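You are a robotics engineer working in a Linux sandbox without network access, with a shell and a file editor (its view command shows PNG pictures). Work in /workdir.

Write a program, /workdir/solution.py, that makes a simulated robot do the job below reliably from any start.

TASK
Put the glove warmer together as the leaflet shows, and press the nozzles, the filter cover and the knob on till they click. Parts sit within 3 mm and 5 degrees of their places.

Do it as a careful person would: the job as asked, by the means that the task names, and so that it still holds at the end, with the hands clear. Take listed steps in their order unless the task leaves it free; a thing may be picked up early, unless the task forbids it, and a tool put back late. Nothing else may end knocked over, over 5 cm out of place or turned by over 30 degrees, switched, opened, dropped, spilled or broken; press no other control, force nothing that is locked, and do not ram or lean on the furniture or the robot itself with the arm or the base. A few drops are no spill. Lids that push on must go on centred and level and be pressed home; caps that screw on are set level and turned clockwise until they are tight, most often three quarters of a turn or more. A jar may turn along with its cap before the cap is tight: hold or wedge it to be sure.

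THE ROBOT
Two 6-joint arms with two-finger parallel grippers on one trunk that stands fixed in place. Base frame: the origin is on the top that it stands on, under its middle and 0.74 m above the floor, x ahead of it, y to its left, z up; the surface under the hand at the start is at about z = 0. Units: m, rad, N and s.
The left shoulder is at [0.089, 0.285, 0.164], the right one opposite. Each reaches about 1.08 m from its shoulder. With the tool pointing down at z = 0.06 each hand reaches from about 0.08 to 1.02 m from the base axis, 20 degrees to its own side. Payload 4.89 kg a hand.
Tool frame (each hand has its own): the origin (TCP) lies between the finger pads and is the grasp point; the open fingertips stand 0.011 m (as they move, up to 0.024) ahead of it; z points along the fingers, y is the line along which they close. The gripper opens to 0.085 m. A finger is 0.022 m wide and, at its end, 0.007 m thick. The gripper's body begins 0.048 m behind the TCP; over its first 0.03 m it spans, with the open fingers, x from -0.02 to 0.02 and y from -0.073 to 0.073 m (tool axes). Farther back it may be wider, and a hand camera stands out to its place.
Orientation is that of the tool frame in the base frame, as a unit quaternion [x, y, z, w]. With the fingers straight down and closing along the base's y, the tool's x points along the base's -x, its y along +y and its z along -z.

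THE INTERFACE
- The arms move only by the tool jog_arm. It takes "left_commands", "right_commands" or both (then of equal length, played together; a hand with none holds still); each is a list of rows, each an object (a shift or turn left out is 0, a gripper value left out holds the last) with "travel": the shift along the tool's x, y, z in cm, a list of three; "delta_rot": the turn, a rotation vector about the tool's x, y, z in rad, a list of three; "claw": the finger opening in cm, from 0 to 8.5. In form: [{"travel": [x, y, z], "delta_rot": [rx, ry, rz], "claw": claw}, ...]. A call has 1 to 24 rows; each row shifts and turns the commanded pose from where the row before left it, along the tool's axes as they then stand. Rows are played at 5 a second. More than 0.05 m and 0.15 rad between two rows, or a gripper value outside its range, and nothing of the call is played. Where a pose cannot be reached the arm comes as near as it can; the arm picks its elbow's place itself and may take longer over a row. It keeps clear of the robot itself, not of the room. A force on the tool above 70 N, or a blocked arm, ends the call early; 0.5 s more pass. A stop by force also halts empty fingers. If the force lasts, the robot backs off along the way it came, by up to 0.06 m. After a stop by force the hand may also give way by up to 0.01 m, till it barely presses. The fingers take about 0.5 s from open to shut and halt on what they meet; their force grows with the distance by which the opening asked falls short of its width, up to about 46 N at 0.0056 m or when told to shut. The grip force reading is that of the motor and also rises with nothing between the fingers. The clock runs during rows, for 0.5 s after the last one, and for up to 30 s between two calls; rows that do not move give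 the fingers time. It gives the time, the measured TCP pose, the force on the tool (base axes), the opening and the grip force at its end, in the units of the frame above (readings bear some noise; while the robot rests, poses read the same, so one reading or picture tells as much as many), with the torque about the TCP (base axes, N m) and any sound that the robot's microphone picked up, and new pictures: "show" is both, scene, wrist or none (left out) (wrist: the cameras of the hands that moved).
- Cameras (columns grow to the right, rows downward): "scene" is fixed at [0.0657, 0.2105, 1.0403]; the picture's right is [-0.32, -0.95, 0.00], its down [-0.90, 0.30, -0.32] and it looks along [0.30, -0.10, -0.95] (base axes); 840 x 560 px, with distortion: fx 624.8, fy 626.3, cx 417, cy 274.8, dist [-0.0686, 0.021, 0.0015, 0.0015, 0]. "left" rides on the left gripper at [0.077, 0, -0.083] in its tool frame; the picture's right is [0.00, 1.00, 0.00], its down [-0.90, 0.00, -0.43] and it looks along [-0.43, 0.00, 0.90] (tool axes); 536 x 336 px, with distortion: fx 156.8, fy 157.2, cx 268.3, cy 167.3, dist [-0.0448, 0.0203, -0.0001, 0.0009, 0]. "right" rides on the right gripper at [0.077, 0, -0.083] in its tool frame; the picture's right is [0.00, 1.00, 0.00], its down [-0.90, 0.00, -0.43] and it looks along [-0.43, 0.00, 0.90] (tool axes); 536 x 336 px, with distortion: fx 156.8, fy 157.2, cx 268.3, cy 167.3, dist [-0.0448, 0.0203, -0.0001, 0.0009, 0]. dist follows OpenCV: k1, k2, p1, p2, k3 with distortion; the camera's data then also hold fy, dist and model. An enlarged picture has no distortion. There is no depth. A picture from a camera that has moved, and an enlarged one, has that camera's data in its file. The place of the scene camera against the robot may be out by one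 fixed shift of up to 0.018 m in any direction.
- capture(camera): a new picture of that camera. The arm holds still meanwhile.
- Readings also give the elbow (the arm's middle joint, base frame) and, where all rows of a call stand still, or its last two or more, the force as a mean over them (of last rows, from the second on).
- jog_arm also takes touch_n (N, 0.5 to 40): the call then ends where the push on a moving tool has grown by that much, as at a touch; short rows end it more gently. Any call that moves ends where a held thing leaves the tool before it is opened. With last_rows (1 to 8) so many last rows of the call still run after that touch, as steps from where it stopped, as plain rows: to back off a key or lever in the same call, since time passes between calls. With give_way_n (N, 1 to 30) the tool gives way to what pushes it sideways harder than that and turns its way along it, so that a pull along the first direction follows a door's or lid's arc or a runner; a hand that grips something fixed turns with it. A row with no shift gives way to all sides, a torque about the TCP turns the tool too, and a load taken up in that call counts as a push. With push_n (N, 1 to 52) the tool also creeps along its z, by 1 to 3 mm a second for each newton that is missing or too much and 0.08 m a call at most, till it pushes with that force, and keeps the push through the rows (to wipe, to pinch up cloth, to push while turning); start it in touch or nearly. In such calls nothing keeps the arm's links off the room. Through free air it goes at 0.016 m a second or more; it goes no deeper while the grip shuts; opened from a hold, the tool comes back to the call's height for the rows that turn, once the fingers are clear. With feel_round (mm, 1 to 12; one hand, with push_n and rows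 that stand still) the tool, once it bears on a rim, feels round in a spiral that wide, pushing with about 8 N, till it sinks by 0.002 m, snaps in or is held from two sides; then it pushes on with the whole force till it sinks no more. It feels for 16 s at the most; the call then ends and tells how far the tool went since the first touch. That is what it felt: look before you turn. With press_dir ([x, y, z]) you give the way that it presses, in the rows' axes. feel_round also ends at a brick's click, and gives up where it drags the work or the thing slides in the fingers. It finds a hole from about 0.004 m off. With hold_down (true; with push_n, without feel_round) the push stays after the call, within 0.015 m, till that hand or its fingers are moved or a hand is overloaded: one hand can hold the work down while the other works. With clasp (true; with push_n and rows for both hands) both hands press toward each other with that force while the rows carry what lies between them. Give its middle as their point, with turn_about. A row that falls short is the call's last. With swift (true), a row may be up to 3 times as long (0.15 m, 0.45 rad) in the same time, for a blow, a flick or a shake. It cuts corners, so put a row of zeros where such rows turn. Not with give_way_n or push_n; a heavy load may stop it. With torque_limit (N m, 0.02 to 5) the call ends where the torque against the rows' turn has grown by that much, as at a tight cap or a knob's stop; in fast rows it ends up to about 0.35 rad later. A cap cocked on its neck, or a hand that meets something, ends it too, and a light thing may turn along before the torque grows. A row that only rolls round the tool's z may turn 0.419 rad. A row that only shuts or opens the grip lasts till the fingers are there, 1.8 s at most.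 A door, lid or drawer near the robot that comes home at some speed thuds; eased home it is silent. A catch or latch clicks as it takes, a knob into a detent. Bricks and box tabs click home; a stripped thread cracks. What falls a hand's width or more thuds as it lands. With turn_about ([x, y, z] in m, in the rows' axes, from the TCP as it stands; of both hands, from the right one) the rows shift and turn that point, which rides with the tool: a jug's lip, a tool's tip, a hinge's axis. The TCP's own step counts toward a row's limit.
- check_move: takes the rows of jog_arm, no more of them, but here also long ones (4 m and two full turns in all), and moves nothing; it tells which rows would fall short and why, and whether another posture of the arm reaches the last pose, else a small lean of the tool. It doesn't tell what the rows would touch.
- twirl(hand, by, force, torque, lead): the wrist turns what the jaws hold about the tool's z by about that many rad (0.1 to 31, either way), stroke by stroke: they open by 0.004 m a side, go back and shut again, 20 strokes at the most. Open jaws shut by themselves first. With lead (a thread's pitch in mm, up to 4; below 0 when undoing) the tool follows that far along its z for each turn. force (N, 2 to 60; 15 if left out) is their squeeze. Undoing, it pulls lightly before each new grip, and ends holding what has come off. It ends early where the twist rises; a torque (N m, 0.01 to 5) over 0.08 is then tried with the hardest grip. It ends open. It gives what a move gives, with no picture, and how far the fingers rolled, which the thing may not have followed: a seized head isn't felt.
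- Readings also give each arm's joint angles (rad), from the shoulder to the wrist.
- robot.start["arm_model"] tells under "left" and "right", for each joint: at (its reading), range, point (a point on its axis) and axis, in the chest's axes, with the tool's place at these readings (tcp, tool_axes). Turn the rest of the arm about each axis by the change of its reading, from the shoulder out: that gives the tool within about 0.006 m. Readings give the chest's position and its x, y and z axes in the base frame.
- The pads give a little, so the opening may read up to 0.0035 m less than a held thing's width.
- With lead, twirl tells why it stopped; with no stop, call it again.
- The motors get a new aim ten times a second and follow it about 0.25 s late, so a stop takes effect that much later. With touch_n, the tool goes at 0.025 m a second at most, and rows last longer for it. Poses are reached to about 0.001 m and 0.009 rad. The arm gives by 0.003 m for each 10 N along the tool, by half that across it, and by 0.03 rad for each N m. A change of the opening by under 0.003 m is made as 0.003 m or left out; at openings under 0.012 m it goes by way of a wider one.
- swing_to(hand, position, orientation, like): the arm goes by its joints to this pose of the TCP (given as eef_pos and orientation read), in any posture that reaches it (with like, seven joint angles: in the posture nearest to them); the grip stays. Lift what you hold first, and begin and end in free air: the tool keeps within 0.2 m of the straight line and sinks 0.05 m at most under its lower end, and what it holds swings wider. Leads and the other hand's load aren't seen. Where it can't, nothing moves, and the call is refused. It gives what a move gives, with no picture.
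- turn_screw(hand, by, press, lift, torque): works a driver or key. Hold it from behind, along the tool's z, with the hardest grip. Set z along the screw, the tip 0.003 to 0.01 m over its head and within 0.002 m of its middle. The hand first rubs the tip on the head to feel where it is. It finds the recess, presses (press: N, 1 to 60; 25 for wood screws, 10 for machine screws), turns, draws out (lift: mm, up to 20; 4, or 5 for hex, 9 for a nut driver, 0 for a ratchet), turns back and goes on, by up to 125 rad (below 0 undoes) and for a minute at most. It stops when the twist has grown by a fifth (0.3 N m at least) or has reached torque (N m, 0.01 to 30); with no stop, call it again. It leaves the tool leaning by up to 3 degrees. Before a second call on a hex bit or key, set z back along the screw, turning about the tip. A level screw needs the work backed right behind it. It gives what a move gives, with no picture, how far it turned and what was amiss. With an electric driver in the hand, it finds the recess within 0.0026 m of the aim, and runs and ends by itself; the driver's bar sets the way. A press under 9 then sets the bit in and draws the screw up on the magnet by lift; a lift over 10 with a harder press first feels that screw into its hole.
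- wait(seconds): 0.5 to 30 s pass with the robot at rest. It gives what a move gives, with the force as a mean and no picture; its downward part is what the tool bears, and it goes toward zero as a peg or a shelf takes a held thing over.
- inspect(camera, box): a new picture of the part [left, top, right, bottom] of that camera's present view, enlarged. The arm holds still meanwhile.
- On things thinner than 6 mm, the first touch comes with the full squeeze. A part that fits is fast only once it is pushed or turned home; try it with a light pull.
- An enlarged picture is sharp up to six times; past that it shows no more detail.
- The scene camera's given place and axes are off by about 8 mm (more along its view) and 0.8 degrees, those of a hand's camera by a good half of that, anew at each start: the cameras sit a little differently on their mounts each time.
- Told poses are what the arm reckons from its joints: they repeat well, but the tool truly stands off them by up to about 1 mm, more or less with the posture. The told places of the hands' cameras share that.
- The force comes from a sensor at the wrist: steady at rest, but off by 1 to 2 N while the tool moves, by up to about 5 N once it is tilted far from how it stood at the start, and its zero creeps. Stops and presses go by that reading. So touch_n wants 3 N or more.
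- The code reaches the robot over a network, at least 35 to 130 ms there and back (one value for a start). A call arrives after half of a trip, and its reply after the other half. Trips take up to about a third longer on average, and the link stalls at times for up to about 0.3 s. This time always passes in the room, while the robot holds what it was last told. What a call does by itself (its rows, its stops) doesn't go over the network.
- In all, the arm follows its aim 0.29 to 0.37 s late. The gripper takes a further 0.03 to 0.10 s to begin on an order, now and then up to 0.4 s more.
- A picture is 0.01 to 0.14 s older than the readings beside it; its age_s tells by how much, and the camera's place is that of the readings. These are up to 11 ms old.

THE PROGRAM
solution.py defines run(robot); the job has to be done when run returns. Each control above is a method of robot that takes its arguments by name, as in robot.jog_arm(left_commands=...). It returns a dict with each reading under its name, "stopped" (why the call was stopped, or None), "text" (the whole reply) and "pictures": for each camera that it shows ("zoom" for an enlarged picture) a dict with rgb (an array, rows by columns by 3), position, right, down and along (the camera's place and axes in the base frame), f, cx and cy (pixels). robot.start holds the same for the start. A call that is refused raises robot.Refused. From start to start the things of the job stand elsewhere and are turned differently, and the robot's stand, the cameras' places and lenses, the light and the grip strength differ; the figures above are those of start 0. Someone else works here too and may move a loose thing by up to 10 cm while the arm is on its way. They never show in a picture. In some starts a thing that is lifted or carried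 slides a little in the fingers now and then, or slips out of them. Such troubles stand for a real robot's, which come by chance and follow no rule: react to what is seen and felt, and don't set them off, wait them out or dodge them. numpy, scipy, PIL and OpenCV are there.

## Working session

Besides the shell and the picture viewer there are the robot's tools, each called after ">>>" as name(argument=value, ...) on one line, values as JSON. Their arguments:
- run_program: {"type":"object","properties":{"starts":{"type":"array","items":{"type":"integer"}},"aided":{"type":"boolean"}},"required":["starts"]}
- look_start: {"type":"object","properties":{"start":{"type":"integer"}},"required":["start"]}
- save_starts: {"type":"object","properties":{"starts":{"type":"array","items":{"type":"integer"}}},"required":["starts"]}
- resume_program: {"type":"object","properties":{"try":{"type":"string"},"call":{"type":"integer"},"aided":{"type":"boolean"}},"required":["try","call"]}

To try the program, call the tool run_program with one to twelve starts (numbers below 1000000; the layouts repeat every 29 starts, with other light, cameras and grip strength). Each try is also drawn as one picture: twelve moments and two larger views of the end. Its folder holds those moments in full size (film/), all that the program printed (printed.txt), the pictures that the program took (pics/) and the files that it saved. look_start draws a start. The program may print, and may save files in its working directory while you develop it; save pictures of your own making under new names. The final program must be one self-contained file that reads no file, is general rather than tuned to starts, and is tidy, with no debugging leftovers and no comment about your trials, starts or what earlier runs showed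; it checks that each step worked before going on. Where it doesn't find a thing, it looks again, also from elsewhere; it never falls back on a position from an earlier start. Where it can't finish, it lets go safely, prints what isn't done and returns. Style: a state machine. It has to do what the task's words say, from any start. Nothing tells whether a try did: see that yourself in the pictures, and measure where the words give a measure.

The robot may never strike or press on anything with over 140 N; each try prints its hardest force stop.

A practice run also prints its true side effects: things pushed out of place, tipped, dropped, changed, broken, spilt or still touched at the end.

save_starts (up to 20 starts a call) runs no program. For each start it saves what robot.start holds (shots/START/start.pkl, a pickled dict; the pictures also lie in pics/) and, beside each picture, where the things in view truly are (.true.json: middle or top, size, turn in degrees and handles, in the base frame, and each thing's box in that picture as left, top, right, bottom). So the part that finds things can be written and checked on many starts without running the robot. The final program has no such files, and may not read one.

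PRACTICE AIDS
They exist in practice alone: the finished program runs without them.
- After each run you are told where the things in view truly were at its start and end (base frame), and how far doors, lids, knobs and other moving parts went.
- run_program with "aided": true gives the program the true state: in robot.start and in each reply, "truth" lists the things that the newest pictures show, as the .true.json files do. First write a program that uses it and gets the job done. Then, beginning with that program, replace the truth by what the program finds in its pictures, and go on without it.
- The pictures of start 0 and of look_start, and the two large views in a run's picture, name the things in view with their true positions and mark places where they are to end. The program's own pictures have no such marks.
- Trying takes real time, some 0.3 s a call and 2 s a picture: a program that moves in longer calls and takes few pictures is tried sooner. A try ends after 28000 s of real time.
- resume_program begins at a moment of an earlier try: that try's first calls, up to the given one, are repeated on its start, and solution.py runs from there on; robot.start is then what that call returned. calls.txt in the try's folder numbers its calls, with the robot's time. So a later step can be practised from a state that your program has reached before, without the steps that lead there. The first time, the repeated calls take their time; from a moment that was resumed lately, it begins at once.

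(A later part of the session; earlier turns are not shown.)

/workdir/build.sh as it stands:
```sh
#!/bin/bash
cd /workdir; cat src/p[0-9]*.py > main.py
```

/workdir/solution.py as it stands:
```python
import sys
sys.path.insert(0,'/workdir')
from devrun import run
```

```bash
cd /workdir && cat src/p5_eyes.py src/p6_choose.py
```

```text
# ---------------------------------------------------------------------------------------------
# Finding things
# ---------------------------------------------------------------------------------------------
CAMERA_SLACK = (0.005,) * 3 + (0.01,) * 3
VIEWS_DOUBT = 0.001  # m by which pictures from afar may disagree
# A held part hasn't slid, has slid a little or has slid far: slack and reach of the fit, and its odds.
SLIDES = (((0.0005, 0.0005, 0.0001, 0.005, 0.006, 0.005), 0.95 * NEAR_REACH, 1.0),
          ((0.002, 0.0005, 0.005, 0.005, 0.025, 0.005), 0.008, 0.9),
          ((0.008, 0.0005, 0.01, 0.005, 0.12, 0.005), 0.016, 0.78))


def convincing(result, sight=0.2, support=0.45):
    return result.support > support and result.sight > sight


def surroundings(part, margin):
    return hull_of(part.solid()._replace(margin=margin))


def landmarks(base, spot):
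    """Points round the sockets next to a spot on the base, and round the dial if that is the spot."""
    away = norm(vec(*SOCKETS) - spot)
    near = [(*socket, SOCKET_TOP) for socket, distance in zip(SOCKETS, away) if distance <= 1.35 * away.min()]
    return apply(base, np.vstack([circle(12) * 0.03 + centre for centre in near + [(*SHAFT, DECK)] * (spot == SHAFT)]))


class Eyes:
    """Takes pictures with the hand cameras and keeps the world in step with them."""

    def __init__(self, arms, world):
        self.arms, self.world = arms, world
        self.ruled_out = []  # parts that a closer look hasn't confirmed
        pictures = arms.readings["pictures"]
        self.cameras = {hand: Camera(inverse(arms.tool(hand)) @ told_frame(pictures[hand]), pictures[hand])
                        for hand in HANDS}

    def look(self, hand, points=None):
        """A view that shows the points, or all that the camera sees."""
        self.arms.rest()
        camera = self.cameras[hand]
        box = [0, 0, *camera.lens["rgb"].shape[1::-1]] if points is None else camera.box_around(self.arms.tool(hand), points)
        picture = self.arms.robot.inspect(camera=hand, box=box)["pictures"]["zoom"]
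        return View(camera, picture, self.arms.opening(hand),
                    [solid for arm in HANDS for solid in arm_solids(arm, self.arms.joints(arm))])

    def fit_base(self, views, base, spot, slack, reach, camera_slack=None):
        areas = [view.open_area(self.world.part_solids() + view.arms) for view in views]
        problem = BASE_SHAPE, base, base @ flat_pose(*spot), (slack[0], slack[0], 0, 0, 0, slack[1]), reach
        if len(views) == 1 and not camera_slack:
            return refit(*views, *areas, *problem)
        return fit(views, areas, *problem, camera_slack or (0,) * 6)

    def area_for(self, view, part):
        """The part of a view where nothing stands in front of a part."""
        nearer = part.middle + 0.002 * unit(view.eye - part.middle)
        return view.open_area([solid for solid in self.world.solids([part]) + view.arms
                               if distance_to_solid(solid, nearer) < distance_to_solid(solid, part.middle)])

    def fit_part(self, views, part, pivot, slack, reach, sunk=-1):
        areas = [self.area_for(view, part) for view in views]
        problem = SHAPES[part.kind]._replace(sunk=sunk), part.frame, pivot, slack, reach
        return refit(*views, *areas, *problem) if len(views) == 1 else fit(views, areas, *problem, doubt=VIEWS_DOUBT)

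    def fit_resting(self, views, part, reach):
        """Fits a part that can only shift and turn on what it rests on."""
        sunk = part.step.mouth - part.step.seat if part.step else CUP_TOP if part.kind in TUBES and part.upright else -1
        twist = 0 if part.upright and part.kind is not TRAY else 0.15
        return self.fit_part(views, part, pose(part.middle), (reach, reach, 0, 0, 0, twist), reach, sunk)

    def locate(self, hand, part, reach=0.008):
        """Looks closely at a resting part; returns how far it is from where it was, or None if it isn't there."""
        result = self.fit_resting([self.look(hand, surroundings(part, reach))], part, reach)
        if not convincing(result):
            return None
        was, part.frame = part.middle, result.frame
        return norm(part.middle - was)

    def locate_held(self, hand, part):
        """Looks how a part lies between the pads, where it can only slide and tilt; False if it isn't there."""
        view = self.look(hand, surroundings(part, 0.008))
        pads = apply(view.tool, (fingertip(2 * part.kind.radius) - 0.008) * EZ)
        across = unit(np.cross(view.tool[:3, 1], part.axis))
        pivot = pose(pads, np.column_stack([across, np.cross(part.axis, across), part.axis]))
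        result, best = None, -1
        for slack, reach, odds in SLIDES:
            trial = self.fit_part([view], part, pivot, slack, reach)
            if trial.support * trial.sight ** 0.5 * odds > best:
                result, best = trial, trial.support * trial.sight ** 0.5 * odds
        if convincing(result):
            part.frame = result.frame
        return convincing(result)

    def locate_place(self, hand, step):
        """Where the foot of the part in this hand has to go, or None if the base isn't where it was."""
        world = self.world
        if step.kind in NOZZLES:
            tube = next(part for part in world.parts if part.step and part.kind in TUBES and part.step.spot == step.spot)
            neck = tube.foot + (tube.kind.height - NECK) * tube.axis
            view = self.look(hand, neck + box_corners(*[(-0.025, 0.025)] * 3))
            result = self.fit_part([view], tube, pose(neck), (0.002, 0.002, 0, 0, 0, 0), 0.005, tube.kind.height - 0.04)
            if not convincing(result, support=0.7):
                return None
            tube.frame = result.frame
            return shifted(tube.frame, (tube.kind.height - NECK) * EZ)
        view = self.look(hand, landmarks(world.base, step.spot))
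        result = self.fit_base([view], world.base, step.spot, (0.002, 0.003), 0.005)
        if not convincing(result, 0.04, 0.55):
            return None
        world.move_base(result.frame)
        return world.place_of(step)

    def is_gone(self, view, part):
        """Whether the view plainly shows something else where a part should be."""
        pixels = view.project(apply(part.frame, box_corners(*[np.linspace(-0.6, 0.6, 5) * part.kind.radius] * 2,
                                                            np.linspace(0.3, 0.8, 4) * part.kind.height)))[0]
        seen = view.sample(self.area_for(view, part), pixels) > 0.99
        return (seen.mean() > 0.5 and view.sample(view.mask(part.kind.colour), pixels)[seen].mean() < 0.25
                and not convincing(self.fit_resting([view], part, 0.006)))

    def base_is_gone(self, view):
        result = self.fit_base([view], self.world.base, (0, 0), (0.003, 0.01), 0.006)
        return result.sight > 0.15 and result.support < 0.3

    def follow_base(self, views):
        """Finds a base that has been moved; False if the views don't show it."""
        base = self.find_base(views)
        if base is not None:
            self.world.move_base(base)
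        return base is not None

    def find_base(self, views, camera_slack=None):
        table = TableMap(views, [view.open_area(view.arms) for view in views])
        for frame, _ in table.search(base_cues(), np.radians(np.arange(0, 360, 4)), 1, 0.05, 0.5):
            result = self.fit_base(views, frame, (0, 0), (0.01, 0.05), 0.012, camera_slack)
            if convincing(result):
                return result.frame
        return None

    def find_leaflet(self, views):
        areas = [view.open_area(view.arms) for view in views]
        for frame, _ in TableMap(views, areas).search(leaflet_cues(), np.radians(np.arange(-130, -49, 2)), 1, 0.05, 0.35):
            return fit(views, areas, LEAFLET_SHAPE, frame, frame, (0.01, 0.01, 0, 0, 0, 0.03), 0.012).frame
        return None

    def find_parts(self, views):
        """Adds the missing parts to the world as far as the views show them, the tall ones first."""
        world = self.world
        known = FIXTURES + world.part_solids() + world.socket_solids() + [world.leaflet_solid()]
        table = TableMap(views, [view.open_area(known + view.arms) for view in views])
        for kind in sorted(set(world.missing()), key=lambda kind: (-kind.height, kind.name)):
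            attitude = pose((0, 0, CUP_FLOOR if kind in TUBES else 0))
            headings = np.radians(np.arange(0, 180, 10)) if kind is TRAY else [0]
            doubtful = []
            for frame, _ in table.search(part_cues(Part(kind, attitude)), headings, 16, 0.03, 0.2):
                if self.may_be(Part(kind, frame @ attitude)):
                    result = self.fit_resting(views, Part(kind, frame @ attitude), 0.01)
                    if result.support > 0.8 and convincing(result) and self.may_be(Part(kind, result.frame)):
                        world.add(Part(kind, result.frame))
                    elif convincing(result):
                        doubtful.append(result)
            for result in sorted(doubtful, key=lambda result: -result.support):
                if self.may_be(Part(kind, result.frame)):
                    world.add(Part(kind, result.frame))

    def may_be(self, part):
        """Whether such a part is missing and might be there."""
        return part.kind in self.world.missing() and self.world.has_room(part) and not any(
            other.kind is part.kind and norm(other.middle - part.middle) < 0.008 and other.axis @ part.axis > 0.9
            for other in self.ruled_out)


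# ---------------------------------------------------------------------------------------------
# Choosing grips and viewpoints
# ---------------------------------------------------------------------------------------------
PARK = {hand: backward(hand, pose(place, tool_axes(np.pi)))[0][0]
        for hand, place in zip(HANDS, ((0.7, 0.42, 0.42), (0.45, -0.5, 0.35)))}
HEADINGS = np.radians(np.arange(0, 360, 10))
LEANS = np.radians((0, 10, -10, 20, -20, 30, -30, 40, -40, 50, 60, 70))
AMPLE = 0.012  # more clearance than this makes a grip no better
JOINT_COST = 0.15  # for each radian that the joints have to go
PICK_PLAY, PUT_PLAY = 0.018, 0.010  # how much wider than the part the fingers open
# pick: the tool in the part's frame. A move without a step sets the part aside, at `place`.
Move = namedtuple("Move", "cost hand part step place pick")


def grasp_of(kind, lean):
    """The tool in a part's frame, with the part's axis running across the pads."""
    axes = tool_axes(0, lean)
    inset = min(PAD_HALF_WIDTH / max(abs(np.tan(lean)), 1e-6), 0.012)
    height = kind.reach + inset * np.cos(lean) + PAD_HALF_WIDTH * abs(np.sin(lean))
    return pose(height * EZ - (fingertip(2 * kind.radius) - inset) * axes[:, 2], axes)


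def like_grasps(kind, grasp):
    """A grasp turned about the part's axis in all the ways that leave the part looking the same."""
    return np.array([flat_pose(0, 0, 0, heading) @ grasp for heading in ((0, np.pi) if kind is TRAY else HEADINGS)])


def lifted(tools, by):
    result = np.array(tools)
    result[..., 2, 3] += by
    return result


def clear_above(tools, part):
    """The tools raised till the fingers are over the part, and over all that is low and loose."""
    fingertips = placed_balls(tools.reshape(-1, 4, 4), hand_balls(2 * part.kind.radius)[:4])[0][..., 2].min(1)
    return lifted(tools, np.squeeze(max(surroundings(part, 0.018)[:, 2].max(), 0.078) - fingertips))


def lookout(tool, step):
    """The pose, above and behind the one that seats a part, from which the camera sees the place."""
    rise = 0.03 + (step.mouth - step.seat if step else 0)
    back = (0.025 + 0.045 * max(tool[2, 0], 0)) * unit(tool[:3, 0] * (1, 1, 0))
    return shifted(tool, rise * EZ - back)


def grip_on(kind, held):
    balls = part_balls(kind)
    return Grip(2 * kind.radius, np.column_stack([apply(held, balls[:, :3]), balls[:, 3]]))


class Planner:
    def __init__(self, world):
        self.world = world
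        self.shunned = {hand: [] for hand in HANDS}  # postures at which something went wrong

    def space(self, hand, without=(), floor=0.0):
        return Space(hand, self.world.obstacles(without), PARK[OTHER[hand]], floor)

    def stroke_costs(self, space, lows, highs, opening):
        """The postures at the lower ends of straight strokes, and how poor each stroke is (inf if blocked)."""
        joints, free = space.room_at(lows, Grip(opening))
        for share in (1, 0.65, 0.3):
            open_ones = free > -0.002
            between = lows + share * (highs - lows)
            free[open_ones] = np.minimum(free[open_ones], space.room_at(between[open_ones], Grip(opening))[1])
        costs = np.where(free > -0.002, 100 * np.maximum(AMPLE - free, 0) + 0.1 * np.abs(joints[:, 5]), np.inf)
        for shunned in self.shunned[space.hand]:
            costs += 2 * np.exp(-(norm(joints - shunned) / 0.5) ** 2)
        return joints, costs

    def put_costs(self, space, kind, step, place, grasps):
        puts = place @ grasps
        joints, costs = self.stroke_costs(space, puts, clear_above(puts, Part(kind, place)), 2 * kind.radius + PUT_PLAY)
        lookouts = np.array([lookout(put, step) for put in puts])
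        costs[space.room_at(lookouts, grip_on(kind, inverse(grasps[0])))[1] < 0.003] = np.inf
        if step and kind not in NOZZLES:
            marks = landmarks(self.world.base, step.spot)
            costs += [0.8 * (apply(inverse(tool), marks)[:, 0] < -0.005).mean() for tool in lookouts]
        return joints, costs

    def move_to(self, part, step, place, without=()):
        """The best way to bring a part to a place, or None."""
        kind, best = part.kind, None
        spaces = [self.space(hand, [part, *without]) for hand in HANDS]
        for lean in LEANS:
            handicap = abs(lean) * (1.5 if step and step.clicks else 0.7)
            if best and best.cost < handicap + 0.4:
                break
            grasps = like_grasps(kind, grasp_of(kind, lean))
            picks = part.frame @ grasps
            for space in spaces:
                here, pick_costs = self.stroke_costs(space, picks, clear_above(picks, part), 2 * kind.radius + PICK_PLAY)
                if np.isinf(pick_costs).all():
                    continue
                there, put_costs = self.put_costs(space, kind, step, place, grasps)
                costs = handicap + pick_costs[:, None] + put_costs + JOINT_COST * np.abs(here[:, None] - there).sum(2)
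                if costs.min() < (best.cost if best else np.inf):
                    best = Move(costs.min(), space.hand, part, step, place, grasps[costs.min(1).argmin()])
        return best

    def put_for(self, move, held, joints):
        """The best tool pose to bring a held part to its place, from the posture `joints`, or None."""
        place = self.world.place_of(move.step) if move.step else move.place
        grasps = like_grasps(move.part.kind, inverse(held))
        there, costs = self.put_costs(self.space(move.hand, [move.part]), move.part.kind, move.step, place, grasps)
        costs += JOINT_COST * np.abs(there - joints).sum(1)
        return place @ grasps[costs.argmin()] if np.isfinite(costs).any() else None

    def top_press(self, part, joints):
        """The best hand and tool pose to press on a part's top with shut fingers, or None."""
        top, choices = part.foot + part.kind.height * EZ, []
        for hand in HANDS:
            for lean in np.radians((0, 15, -15)):
                tools = np.array([pose(top - fingertip(0) * axes[:, 2], axes)
                                  for axes in (tool_axes(heading, lean) for heading in HEADINGS)])
                there, costs = self.stroke_costs(self.space(hand, [part]), tools, lifted(tools, 0.04), 0)
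                costs += 4 * abs(lean) + JOINT_COST * np.abs(there - joints[hand]).sum(1)
                choices.append((costs.min(), hand, tools[costs.argmin()]))
        cost, hand, tool = min(choices, key=lambda choice: choice[0])
        return (hand, tool) if np.isfinite(cost) else None

    def free_places(self, part):
        """Empty places on the table, the nearest first."""
        spots = box_corners(np.arange(0.22, 0.56, 0.04), np.arange(-0.3, 0.56, 0.04), (0.03,))
        room = np.min([distance_to_solid(solid, spots) for solid in self.world.solids()], 0)
        spots = spots[room > part.solid().half[0] + 0.05]
        return [flat_pose(x, y) for x, y, _ in spots[np.argsort(norm(spots - part.foot))]]

    def move_aside(self, part):
        return next(filter(None, (self.move_to(part, None, place) for place in self.free_places(part)[:18:3])), None)

    def place_aside(self, move, held, joints):
        """An empty place on the table where the part in hand can be put down, or None."""
        return next((place for place in self.free_places(move.part)[:24]
                     if self.put_for(move._replace(step=None, place=place), held, joints) is not None), None)

    def move_for(self, step):
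        """The move that does a step or, where there is none, one that makes room for it."""
        place, loose, fitting = self.world.place_of(step), self.world.loose(), self.world.loose(step.kind)
        moves = list(filter(None, (self.move_to(part, step, place) for part in fitting)))
        if moves:
            return min(moves, key=lambda move: move.cost)
        for part in fitting:
            for other in sorted(loose, key=lambda other: norm(other.middle - part.middle))[1:4]:
                move = self.move_to(part, step, place, [other]) and self.move_aside(other)
                if move:
                    return move
        return next(filter(None, map(self.move_aside, fitting)), None)

    def viewpoint(self, hand, grip, target, distance, heading, lean, floor):
        """A clear posture, as near as may be to the heading and lean, that has the target ahead of the camera."""
        choices = box_corners(HEADINGS, np.radians(np.arange(-20, 61, 10)), (0,))[:, :2]
        tools = [pose(target - axes @ (distance * EZ + CAMERA_IN_TOOL[:3, 3]), axes)
                 for axes in (tool_axes(*choice) for choice in choices)]
        joints, free = self.space(hand, floor=floor).room_at(tools, grip)
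        costs = 0.5 * np.abs(wrap(choices[:, 0] - np.radians(heading))) + np.abs(choices[:, 1] - np.radians(lean))
        return joints[np.where(free > 0.015, costs, np.inf).argmin()] if free.max() > 0.015 else None
```

```bash
cd /workdir && cat src/p7_job.py
```

```text
# ---------------------------------------------------------------------------------------------
# The job
# ---------------------------------------------------------------------------------------------
# Views of the table from above all that stands on it: (x, y) looked at, heading and lean in degrees.
OVERVIEW = {"right": (((0.3, -0.24), 230, 0), ((0.3, -0.08), 260, 0), ((0.3, 0.08), 270, 0), ((0.3, 0.26), 240, 20)),
            "left": (((0.3, 0.46), 180, 30), ((0.28, 0.44), 90, 10))}
SECOND_LOOK = {"right": (((0.42, -0.3), 300, 0), ((0.2, -0.2), 160, 0), ((0.4, -0.05), 200, 10), ((0.3, 0.1), 160, 10)),
               "left": (((0.42, 0.5), 290, 0), ((0.25, 0.52), 200, 0), ((0.4, 0.28), 160, 10), ((0.24, 0.25), 180, 0))}
# Views of the base that tell how a camera is mounted: x on the base, distance, heading and lean.
MOUNTING_VIEWS = ((0, 0.27, 180, 10), (0.06, 0.17, 200, 0), (0.05, 0.19, 100, 45), (-0.03, 0.18, 20, 10), (-0.02, 0.2, 280, 40))
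OVER_LEAFLET, OVER_TUBES, OVER_BASE = 0.28, 0.17, 0.08
TOUCH, FIRM_TOUCH, PUSH, PRESS_IN_GRIP, PRESS_ON_TOP = 4, 7, 14, 35, 60  # N
MOST_TROUBLES, MOST_MISHAPS, MOST_PRESSES = 16, 4, 3


class State(Enum):
    WAKE = auto()
    SURVEY = auto()
    CALIBRATE = auto()
    TAKE_STOCK = auto()
    PLAN = auto()
    SEARCH = auto()
    APPROACH = auto()
    GRASP = auto()
    CARRY = auto()
    ALIGN = auto()
    INSERT = auto()
    PRESS = auto()
    RELEASE = auto()
    VERIFY = auto()
    PRESS_TOP = auto()
    INSPECT = auto()
    RECOVER = auto()
    LET_GO = auto()
    FINISH = auto()
    DONE = auto()


class Job:
    """The state machine: each state is a method that does its share and returns the next state."""

    def __init__(self, robot):
        self.refusal, self.arms, self.world = robot.Refused, Arms(robot), World()
        self.eyes, self.planner = Eyes(self.arms, self.world), Planner(self.world)
        self.overview, self.move = [], None
        self.held = None  # the frame of the part in the tool frame, while it is held
        self.goal = None  # the tool pose that seats it
        self.calibrated = self.base_lost = False
        self.lost_near = None  # where something was last seen before it went missing
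        self.sought_in_vain = None  # the kinds that the last search didn't find
        self.troubles = Counter()  # for each step
        self.mishaps = 0  # troubles since the part in hand was picked up
        self.presses = 0  # presses on its top since it was put in

    def run(self):
        state = State.WAKE
        while state is not State.DONE:
            try:
                state = getattr(self, state.name.lower())()
            except (Trouble, self.refusal) as trouble:
                print(f"{state.name.lower()}: {trouble}")
                self.troubles[self.next_step()] += 1
                self.mishaps += 1
                if state is State.FINISH:
                    state = State.DONE
                else:
                    state = State.RECOVER if self.troubles[self.next_step()] < MOST_TROUBLES else State.FINISH

    # Helpers -----------------------------------------------------------------------------------
    def is_done(self, step):
        part = self.world.part_at(step)
        return part is not None and (part.clicked or not step.clicks)

    def next_step(self):
        return next((step for step in STEPS if not self.is_done(step)), None)

    def forget(self, part, dropped=False):
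        self.world.parts.remove(part)
        self.lost_near = part.middle
        if not dropped:
            self.world.lost.append(part)

    def grip_of(self, hand, opening):
        holding = self.held is not None and hand == self.move.hand
        return grip_on(self.move.part.kind, self.held) if holding else Grip(opening)

    def space(self, hand, floor=0.0):
        carried = [] if self.held is None else [self.move.part]
        return Space(hand, self.world.obstacles(carried), self.arms.joints(OTHER[hand]), floor)

    def rise(self, hand, height):
        """Lifts a hand straight up by that much, or as far as it has room."""
        tools = np.array([lifted(self.arms.tool(hand), by) for by in np.linspace(0, height, 12)])
        free = self.space(hand).room_at(tools, self.grip_of(hand, self.arms.opening(hand)))[1]
        clear = np.cumprod(free > max(min(free[0], 0) - 0.003, -0.5)).sum()
        if clear > 1:
            self.arms.line(hand, tools[clear - 1], 0.02)

    def go(self, hand, goal, opening=FULL_OPENING, floor=0.0):
        """Takes a hand to a posture by a clear way; empty fingers end at the given opening."""
        arms = self.arms
        grip = self.grip_of(hand, min(opening, arms.opening(hand)))
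        if grip.load is None and opening < arms.opening(hand) - 0.003:
            arms.set_opening(hand, opening)
        if np.abs(goal - arms.joints(hand)).max() > 0.01:
            if floor > lowest_point(arms.tool(hand), grip):
                self.rise(hand, floor - lowest_point(arms.tool(hand), grip) + 0.01)
                floor = min(floor, lowest_point(arms.tool(hand), grip))
            way = self.space(hand, floor).route(arms.joints(hand), goal, grip)
            if way is None:
                self.planner.shunned[hand].append(goal)
                raise NoWay("there is no clear way")
            stopped = arms.travel(hand, way)
            if stopped or np.abs(goal - arms.joints(hand)).max() > 0.1:
                self.planner.shunned[hand].append(goal)
                raise Trouble(stopped or "the arm fell short")
        if grip.load is None and opening > arms.opening(hand) + 0.003:
            arms.set_opening(hand, opening)

    def reach(self, tool, opening=FULL_OPENING):
        self.park(OTHER[self.move.hand])
        self.go(self.move.hand, backward(self.move.hand, tool)[0][0], opening)

    def park(self, hand, floor=0.0):
        self.go(hand, PARK[hand], floor=floor)

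    def view_of(self, hand, target, distance, heading, lean, points, floor):
        """A list of the view from a viewpoint, empty if there is no room for it."""
        posture = self.planner.viewpoint(hand, self.grip_of(hand, FULL_OPENING), target, distance, heading, lean, floor)
        if posture is None:
            return []
        self.park(OTHER[hand], floor)
        try:
            self.go(hand, posture, floor=floor)
        except NoWay:
            return []
        return [self.eyes.look(hand, points)]

    def table_views(self, hand, viewpoints, distance, floor):
        return [view for (x, y), heading, lean in viewpoints for view in self.view_of(
            hand, vec(x, y, 0), distance, heading, lean, box_corners((x - 0.22, x + 0.26), (y - 0.16, y + 0.2), (0, 0.06)), floor)]

    def check_base(self, view):
        if self.eyes.base_is_gone(view):
            self.base_lost, self.lost_near = not self.eyes.follow_base([view]), self.world.base[:3, 3]
            raise Trouble("the base has been moved")

    def review(self, view):
        """Checks that all in a view is still where it was."""
        self.check_base(view)
        gone = [part for part in self.world.parts if not part.clicked and self.eyes.is_gone(view, part)]
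        for part in gone:
            self.forget(part)
        if gone:
            self.eyes.find_parts([view])
            raise Trouble(f"the {gone[0].kind.name} has been moved")

    def is_holding(self):
        return self.held is not None and self.arms.opening(self.move.hand) > 2 * self.move.part.kind.radius - 0.008

    def follow_part(self):
        """Checks that the held part is still between the fingers, and notes where it is now."""
        if not self.is_holding():
            raise Trouble(f"the {self.move.part.kind.name} isn't between the fingers")
        self.move.part.frame = self.arms.tool(self.move.hand) @ self.held

    def press_down(self, hand, most, deepest):
        """Presses down, step by step, till it clicks or the force or the depth is reached."""
        arms = self.arms
        start, at_rest = arms.tool(hand), arms.force(hand)
        for _ in range(40):
            push, moved = arms.force(hand) - at_rest, (arms.tool(hand) - start)[:3, 3]
            if arms.clicked or push[2] > most or -moved[2] > deepest:
                break
            sideways = np.clip(0.00005 * push - 0.7 * moved, -0.001, 0.001) * (1, 1, 0)
            aim = shifted(arms.aim[hand], sideways - 0.002 * EZ)
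            if arms.follow(hand, [aim] * 2):
                break
            arms.aim[hand] = aim
        return arms.clicked

    # States ------------------------------------------------------------------------------------
    def wake(self):
        for hand in HANDS:
            self.arms.line(hand, lifted(self.arms.aim[hand], max(0.42 - self.arms.aim[hand][2, 3], 0)))
        for hand in HANDS:
            if np.abs(backward(hand, self.arms.tool(hand))[0][0] - self.arms.joints(hand))[:5].max() > 0.3:
                self.arms.swing(hand, PARK[hand])
        return State.SURVEY

    def survey(self):
        world, self.overview = self.world, []
        for viewpoints in (OVERVIEW["right"], SECOND_LOOK["right"]):
            self.overview += self.table_views("right", viewpoints, 0.42, OVER_LEAFLET)
            world.parts, world.cups = [], []
            world.base, world.leaflet = self.eyes.find_base(self.overview, CAMERA_SLACK), self.eyes.find_leaflet(self.overview)
            if world.base is not None and world.leaflet is not None:
                self.eyes.find_parts(self.overview)
                if not set(TUBES) & set(world.missing()):
                    break
        if world.base is None or world.leaflet is None:
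            raise Trouble("the base or the leaflet isn't in sight")
        return State.CALIBRATE

    def calibrate(self):
        world = self.world
        floor = OVER_TUBES if set(TUBES) & set(world.missing()) else OVER_BASE
        for hand, slack in (("right", (0.005, 0.03)), ("left", (0.001, 0.003))):
            camera = self.eyes.cameras[hand]
            corners = apply(world.base, box_corners((-0.14, 0.14), (-0.065, 0.065), (DECK, SOCKET_TOP)))
            views = [view for x, distance, heading, lean in MOUNTING_VIEWS for view in self.view_of(
                hand, apply(world.base, vec(x, 0, DECK)), distance + floor - OVER_BASE, heading, lean, corners, floor)]
            before = camera.correction
            result = self.eyes.fit_base(views, world.base, (0, 0), slack, 0.016, CAMERA_SLACK) if len(views) > 2 else None
            if result is None or result.support < 0.78:
                camera.correction = before
                raise Trouble("the views of the base don't agree")
            world.move_base(result.frame)
        return State.TAKE_STOCK

    def take_stock(self):
        views = self.overview + self.table_views("left", OVERVIEW["left"], 0.38, OVER_TUBES)
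        self.world.parts, self.world.cups, self.calibrated = [], [], True
        self.eyes.find_parts(views)
        return State.PLAN

    def plan(self):
        step, missing = self.next_step(), self.world.missing()
        if step is None:
            return State.INSPECT
        if self.base_lost:
            return State.SEARCH
        if self.held is not None:
            return State.CARRY
        if self.world.part_at(step):
            return State.PRESS_TOP
        if missing and (missing != self.sought_in_vain or not self.world.loose(step.kind)):
            return State.SEARCH
        self.move = self.planner.move_for(step)
        if self.move is None:
            raise Trouble(f"there is no room to take the {step.kind.name}")
        return State.APPROACH

    def search(self):
        """Looks for what is lost: from where the hand is, then near where it was, then all over the table."""
        def found_in(views):
            self.base_lost = self.base_lost and not (views and self.eyes.follow_base(views))
            if views and not self.base_lost:
                self.eyes.find_parts(views)
            return not self.base_lost and not self.world.missing()

        hands = sorted(HANDS, key=lambda hand: (not self.move or hand != self.move.hand) == (self.held is None))
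        floor = OVER_LEAFLET if self.base_lost else OVER_TUBES
        rounds = [(hand, viewpoints[hand]) for viewpoints in (SECOND_LOOK, OVERVIEW) for hand in hands]
        if self.lost_near is not None:
            rounds.insert(0, (hands[0], [(self.lost_near[:2], heading, 10) for heading in (180, 280)]))
        for hand, viewpoints in rounds:
            if found_in(self.table_views(hand, viewpoints, floor + 0.16, floor)):
                return State.PLAN
        self.sought_in_vain = self.world.missing()
        raise Trouble(f"the {'base' if self.base_lost else self.world.missing()[0].name} isn't in sight")

    def approach(self):
        hand, part = self.move.hand, self.move.part
        self.reach(clear_above(part.frame @ self.move.pick, part), 2 * part.kind.radius + PICK_PLAY)
        self.review(self.eyes.look(hand))
        planned = part.middle
        for _ in range(12):
            moved = self.eyes.locate(hand, part)
            if moved is None:
                self.forget(part)
                self.eyes.ruled_out.append(part)
                raise Trouble(f"the {part.kind.name} isn't where it was")
            if moved < 0.003:
                return State.GRASP if norm(part.middle - planned) < 0.008 else State.PLAN
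        raise Trouble(f"the {part.kind.name} doesn't lie still")

    def grasp(self):
        arms, hand, part = self.arms, self.move.hand, self.move.part
        tool = part.frame @ self.move.pick
        above = clear_above(tool, part)
        arms.line(hand, above)
        stopped = arms.line(hand, tool, 0.005, touch_n=FIRM_TOUCH)
        if stopped and norm((arms.tool(hand) - tool)[:3, 3]) > 0.004:
            self.planner.shunned[hand].append(arms.joints(hand))
            raise Trouble(f"something is in the fingers' way to the {part.kind.name}")
        arms.settle(hand, tool)
        arms.set_opening(hand, 0)
        if abs(arms.opening(hand) - 2 * part.kind.radius) > 0.005:
            arms.set_opening(hand, min(max(2 * part.kind.radius + PICK_PLAY, arms.opening(hand) + PUT_PLAY), FULL_OPENING))
            raise Trouble(f"the fingers haven't taken the {part.kind.name}")
        self.held, self.mishaps = inverse(arms.tool(hand)) @ part.frame, 0
        self.held[1, 3] -= apply(self.held, part.kind.reach * EZ)[1]
        if arms.line(hand, above, 0.012):
            raise Trouble(f"the {part.kind.name} didn't come along")
        return State.CARRY

    def carry(self):
        self.follow_part()
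        move = self.move
        put = self.planner.put_for(move, self.held, self.arms.joints(move.hand))
        if put is None:
            raise Trouble(f"there is no room to put the {move.part.kind.name} down")
        self.reach(lookout(put, move.step))
        return State.ALIGN

    def align(self):
        _, hand, part, step, place, _ = self.move
        self.arms.rest()
        self.follow_part()
        if step:
            place = self.eyes.locate_place(hand, step)
            if place is None:
                self.check_base(self.eyes.look(hand))
                self.planner.shunned[hand].append(self.arms.joints(hand))
                raise Trouble(f"the place of the {part.kind.name} can't be made out")
        if not self.eyes.locate_held(hand, part) and step:
            self.planner.shunned[hand].append(self.arms.joints(hand))
            raise Trouble(f"the {part.kind.name} can't be made out between the fingers")
        self.held = inverse(self.arms.tool(hand)) @ part.frame
        axes = swing_between(part.axis, EZ) @ part.frame[:3, :3]
        if part.kind is TRAY:
            axes = turn(wrap(2 * (heading_of(place[:3, 0]) - heading_of(axes[:, 0]))) / 2 * EZ) @ axes
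        self.goal = pose(place[:3, 3], axes) @ inverse(self.held)
        return State.INSERT if np.all(np.less(gap_between(lookout(self.goal, step), self.arms.tool(hand)), (0.015, 0.1))) else State.CARRY

    def insert(self):
        arms, (_, hand, part, step, _, _) = self.arms, self.move
        depth, proud = (step.mouth - step.seat, step.proud) if step else (0.004, 0.03)
        arms.clicked = False
        arms.line(hand, lifted(self.goal, depth + 0.02), rest=0)
        if not arms.line(hand, lifted(self.goal, depth + 0.004), 0.005, rest=2, touch_n=FIRM_TOUCH):
            arms.settle(hand, lifted(self.goal, depth + 0.004))
        for force in (TOUCH, FIRM_TOUCH, PUSH):
            touched = arms.line(hand, lifted(self.goal, -0.006 if step else -0.015), 0.002, rest=0, touch_n=force)
            self.follow_part()
            if step and not touched:
                raise Trouble(f"the {part.kind.name} meets nothing")
            if (arms.tool(hand) - self.goal)[2, 3] < proud:
                if not step:
                    return State.RELEASE
                self.check_base(self.eyes.look(hand))
                return State.PRESS
        raise Trouble(f"the {part.kind.name} doesn't go in")

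    def press(self):
        _, hand, part, step, _, _ = self.move
        proud = (self.arms.tool(hand) - self.goal)[2, 3]
        part.clicked = self.press_down(hand, PRESS_IN_GRIP if step.clicks else PUSH, max(proud, 0) + 0.003) and step.clicks
        self.arms.line(hand, self.arms.tool(hand), 0.003, rest=2)
        return State.RELEASE

    def release(self):
        _, hand, part, step, _, _ = self.move
        self.arms.set_opening(hand, 2 * part.kind.radius + PUT_PLAY)
        part.frame, part.step, self.held, self.presses = self.goal @ self.held, step, None, 0
        self.arms.line(hand, clear_above(self.goal, part), 0.02)
        return State.VERIFY

    def verify(self):
        _, hand, part, step, _, _ = self.move
        for _ in range(2):
            if self.eyes.locate(hand, part, 0.005) is not None:
                if not step or norm((part.frame - self.world.place_of(step))[:2, 3]) < 0.005:
                    return State.PLAN
            self.rise(hand, 0.03)
        if part.clicked:
            part.frame = self.world.place_of(step)
            return State.PLAN
        self.forget(part)
        raise Trouble(f"the {part.kind.name} isn't where it was put")

    def press_top(self):
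        arms, part = self.arms, self.world.part_at(self.next_step())
        self.presses += 1
        choice = self.planner.top_press(part, {hand: arms.joints(hand) for hand in HANDS})
        if choice is None or self.presses > MOST_PRESSES:
            part.step = None
            raise Trouble(f"the {part.kind.name} has to be put on anew")
        hand, tool = choice
        self.move = Move(0, hand, part, part.step, None, None)
        self.reach(lifted(tool, 0.04), 0)
        arms.clicked = False
        arms.line(hand, lifted(tool, part.step.proud + 0.004), 0.005, rest=2, touch_n=FIRM_TOUCH)
        arms.line(hand, lifted(tool, -0.004), 0.002, rest=0, touch_n=TOUCH)
        part.clicked = self.press_down(hand, PRESS_ON_TOP, (arms.tool(hand) - tool)[2, 3] + 0.005)
        arms.line(hand, lifted(tool, 0.04), 0.01)
        arms.set_opening(hand, 2 * part.kind.radius + PUT_PLAY)
        return State.VERIFY

    def inspect(self):
        for view in self.table_views(self.move.hand, [(self.world.base[:2, 3], 180, 10)], 0.38, OVER_BASE):
            self.review(view)
        return State.FINISH

    def recover(self):
        """Gets the hands clear, and decides what becomes of a part in hand."""
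        self.arms.rest()
        if not self.calibrated:
            for hand in HANDS:
                self.park(hand, OVER_LEAFLET)
            return State.SURVEY
        if self.move is None:
            return State.PLAN
        hand, part = self.move.hand, self.move.part
        if self.held is not None and not self.is_holding():
            part.frame, self.held = self.arms.tool(hand) @ self.held, None
            self.forget(part, dropped=True)
        if lowest_point(self.arms.tool(hand), Grip(0)) < OVER_TUBES + 0.05:
            self.rise(hand, 0.06)
        if self.held is not None and self.mishaps >= MOST_MISHAPS and not self.base_lost:
            place = self.planner.place_aside(self.move, self.held, self.arms.joints(hand))
            if place is None or self.mishaps >= 2 * MOST_MISHAPS:
                return State.LET_GO
            self.move = self.move._replace(step=None, place=place)
        return State.PLAN

    def let_go(self):
        """Lowers the held part on to whatever is under it."""
        arms, hand, part = self.arms, self.move.hand, self.move.part
        above = arms.tool(hand)
        arms.line(hand, lifted(above, -0.01 - lowest_point(above, self.grip_of(hand, 0))), 0.005, touch_n=TOUCH)
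        arms.set_opening(hand, 2 * part.kind.radius + PUT_PLAY)
        part.frame, self.held = arms.tool(hand) @ self.held, None
        self.forget(part, dropped=True)
        arms.line(hand, above, 0.02)
        return State.PLAN

    def finish(self):
        undone = [step.kind.name for step in STEPS if not self.is_done(step)]
        print(f"Not done: {', '.join(undone)}." if undone else "The glove warmer is put together.")
        if self.is_holding():
            self.let_go()
        for hand in HANDS:
            self.park(hand, OVER_BASE)
        return State.DONE


def run(robot):
    Job(robot).run()
```

```bash
cd /workdir && ./build.sh && cp main.py solution.py && cp -r src w/src_bak3 && python -c "import solution" && cat ed.py pr.sh sn.py && ls runs | tail -15
```

```text
def sub(path,a,b,cnt=1):
    path=path if '/' in path or '.' in path else __import__('glob').glob(f'/workdir/src/{path}_*.py')[0]
    s=open(path).read(); assert a in s,(path,a); open(path,'w').write(s.replace(a,b,cnt))
def between(path,a,b,new):
    path=path if '/' in path or '.' in path else __import__('glob').glob(f'/workdir/src/{path}_*.py')[0]
    s=open(path).read(); i=s.index(a); j=s.index(b,i+1) if b else len(s); open(path,'w').write(s[:i]+new+s[j:])
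#!/bin/bash
for d in /workdir/runs/$1*; do echo "##### $d"; grep -v '^\s*$' $d/log.txt | if [ -n "$2" ]; then grep -E "$2"; else cat; fi; done
"""Rebuilds eyes/world/view from the snapshots of a run, for offline vision tests."""
from devrun import *
from dv import draw
import glob,types
BYNAME={s.kind.name:s.kind for s in STEPS}
class Run:
    def __init__(s,name):
        s.dir=glob.glob(f'/workdir/runs/{name}')[0]; s.name=s.dir.split('/')[-1]; s.log=pickle.load(open(s.dir+'/log.pkl','rb')); s.snaps=pickle.load(open(s.dir+'/snaps.pkl','rb'))
    def at(s,call):
        sn=next(x for x in s.snaps if x['call']==call); rb=types.SimpleNamespace(start=s.log[0][2]); arms=Arms(rb); w=World(sn['base'],sn['leaflet'],list(sn['cups']),[Part(BYNAME[k],f.copy(),None if i is None else STEPS[i],c) for k,f,i,c in sn['parts']])
        e=Eyes(arms,w); h=sn['hand']; e.cameras[h].correction=sn['corr']; e.cameras[h].table=sn['table']; arms.readings=s.log[call-1][2]
        v=View(e.cameras[h],s.log[call][2]['pictures']['zoom'],arms.opening(h),[x for a in HANDS for x in arm_solids(a,arms.joints(a))]); v.truth=s.log[call][2].get('truth') or []
        e.look=lambda *a:v
        return types.SimpleNamespace(eyes=e,world=w,view=v,hand=h,part=None if sn['part'] is None else w.parts[sn['part']],step=None if sn['step'] is None else STEPS[sn['step']],held=sn['held'],call=call,arms=arms)
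    def calls(s,caller): return [x['call'] for x in s.snaps if caller in x['caller']]
def truth_of(x,part):
    T=[t for t in x.view.truth if t['name'] in part.kind.name]
    return min(T,key=lambda t:norm(t['centre']-part.middle)) if T else None
def sheet(ims,cols=3,w=600,out='/workdir/w/o.png'):
    ims=[cv2.resize(i,(w,int(w*336/536))) for i in ims]
    while len(ims)%cols: ims.append(0*ims[0])
    cv2.imwrite(out,np.vstack([np.hstack(ims[i:i+cols]) for i in range(0,len(ims),cols)]))
def label(im,t): cv2.putText(im,t,(5,20),0,.6,(0,255,255),2); return im
020_start39
020_start40
020_start41
020_start42
021_start42
022_start34
022_start37
022_start42
022_start43
022_start44
022_start45
022_start47
022_start50
022_start51
022_start52
```

>>> run_program(starts=[100,101])

```text
start 100: the program ran to its end; ended at 686 s after 450 calls; force stops 0; side effects: none; picture: runs/023_start100/film.png
truly, at the start (base frame, m): warmer base middle [0.273, 0.105, 0.04], turned -93.0 degrees; short tube middle [0.197, 0.344, 0.056], turned -97.0 degrees; long tube middle [0.393, 0.319, 0.083], turned -97.0 degrees; long tube middle [0.328, 0.327, 0.083], turned -98.0 degrees; short tube middle [0.262, 0.335, 0.056], turned -97.0 degrees; drip tray middle [0.353, -0.153, 0.01], turned -100.0 degrees; nozzle middle [0.141, -0.227, 0.024], turned -103.0 degrees; nozzle middle [0.155, -0.091, 0.03], turned -70.0 degrees; nozzle middle [0.258, -0.204, 0.03], turned -94.0 degrees; nozzle middle [0.243, -0.135, 0.024], turned -66.0 degrees; filter cover middle [0.355, 0.452, 0.01], turned -56.0 degrees; timer knob middle [0.441, -0.236, 0.01], turned -87.0 degrees; leaflet middle [0.532, 0.039, 0.133], turned -98.0 degrees; leaflet middle [0.801, 0.1,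 0.133], turned 90.0 degrees; wing nut middle [0.97, -0.275, 0.013], turned 90.0 degrees; wing nut middle [0.97, -0.205, 0.013], turned 90.0 degrees
truly, at the end (base frame, m): warmer base middle [0.273, 0.105, 0.04], turned -93.0 degrees; short tube middle [0.32, 0.214, 0.105], turned 120.0 degrees; long tube middle [0.313, 0.065, 0.132], turned -140.0 degrees; long tube middle [0.317, 0.139, 0.132], turned -141.0 degrees; short tube middle [0.309, -0.008, 0.105], turned -151.0 degrees; drip tray middle [0.237, 0.099, 0.065], turned -93.0 degrees; nozzle middle [0.309, -0.008, 0.165], turned -156.0 degrees; nozzle middle [0.317, 0.139, 0.225], turned -33.0 degrees; nozzle middle [0.313, 0.065, 0.226], turned -56.0 degrees; nozzle middle [0.32, 0.214, 0.164], turned -49.0 degrees; filter cover middle [0.243, 0.206, 0.079], turned -119.0 degrees; timer knob middle [0.233, -0.002, 0.067], turned -39.0 degrees
The glove warmer is put together.

start 101: the program ran to its end; ended at 662 s after 457 calls; force stops 0; side effects: none; picture: runs/023_start101/film.png
truly, at the start (base frame, m): warmer base middle [0.334, 0.149, 0.04], turned -88.0 degrees; short tube middle [0.211, 0.374, 0.056], turned -86.0 degrees; long tube middle [0.408, 0.386, 0.083], turned -86.0 degrees; long tube middle [0.342, 0.382, 0.083], turned -86.0 degrees; short tube middle [0.276, 0.378, 0.056], turned -86.0 degrees; air filter middle [0.354, 0.502, 0.014], turned -114.0 degrees; drip tray middle [0.42, -0.079, 0.01], turned -112.0 degrees; nozzle middle [0.131, -0.084, 0.024], turned -62.0 degrees; nozzle middle [0.203, -0.078, 0.03], turned -68.0 degrees; nozzle middle [0.313, -0.196, 0.03], turned -102.0 degrees; filter cover middle [0.477, 0.476, 0.01],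 turned -118.0 degrees; timer knob middle [0.306, -0.077, 0.01], turned -92.0 degrees; leaflet middle [0.611, 0.169, 0.133], turned -87.0 degrees; leaflet middle [0.851, 0.15, 0.133], turned 90.0 degrees; tube holder middle [0.309, 0.38, 0.011], turned -86.0 degrees
truly, at the end (base frame, m): warmer base middle [0.334, 0.149, 0.04], turned -88.0 degrees; short tube middle [0.371, 0.261, 0.105], turned 107.0 degrees; long tube middle [0.377, 0.113, 0.132], turned -135.0 degrees; long tube middle [0.374, 0.188, 0.132], turned -124.0 degrees; short tube middle [0.379, 0.039, 0.105], turned -145.0 degrees; air filter middle [0.295, 0.247, 0.069], turned -172.0 degrees; drip tray middle [0.298, 0.14, 0.065], turned -88.0 degrees; nozzle middle [0.379, 0.04, 0.164], turned -30.0 degrees; nozzle middle [0.374, 0.188, 0.225], turned -26.0 degrees; nozzle middle [0.377, 0.114, 0.226], turned -80.0 degrees; nozzle middle [0.372, 0.261, 0.164], turned -73.0 degrees; filter cover middle [0.295, 0.247, 0.079], turned -155.0 degrees; timer knob middle [0.302, 0.04, 0.067], turned -80.0 degrees; leaflet middle [0.611, 0.169, 0.133], turned -87.0 degrees
The glove warmer is put together.
```

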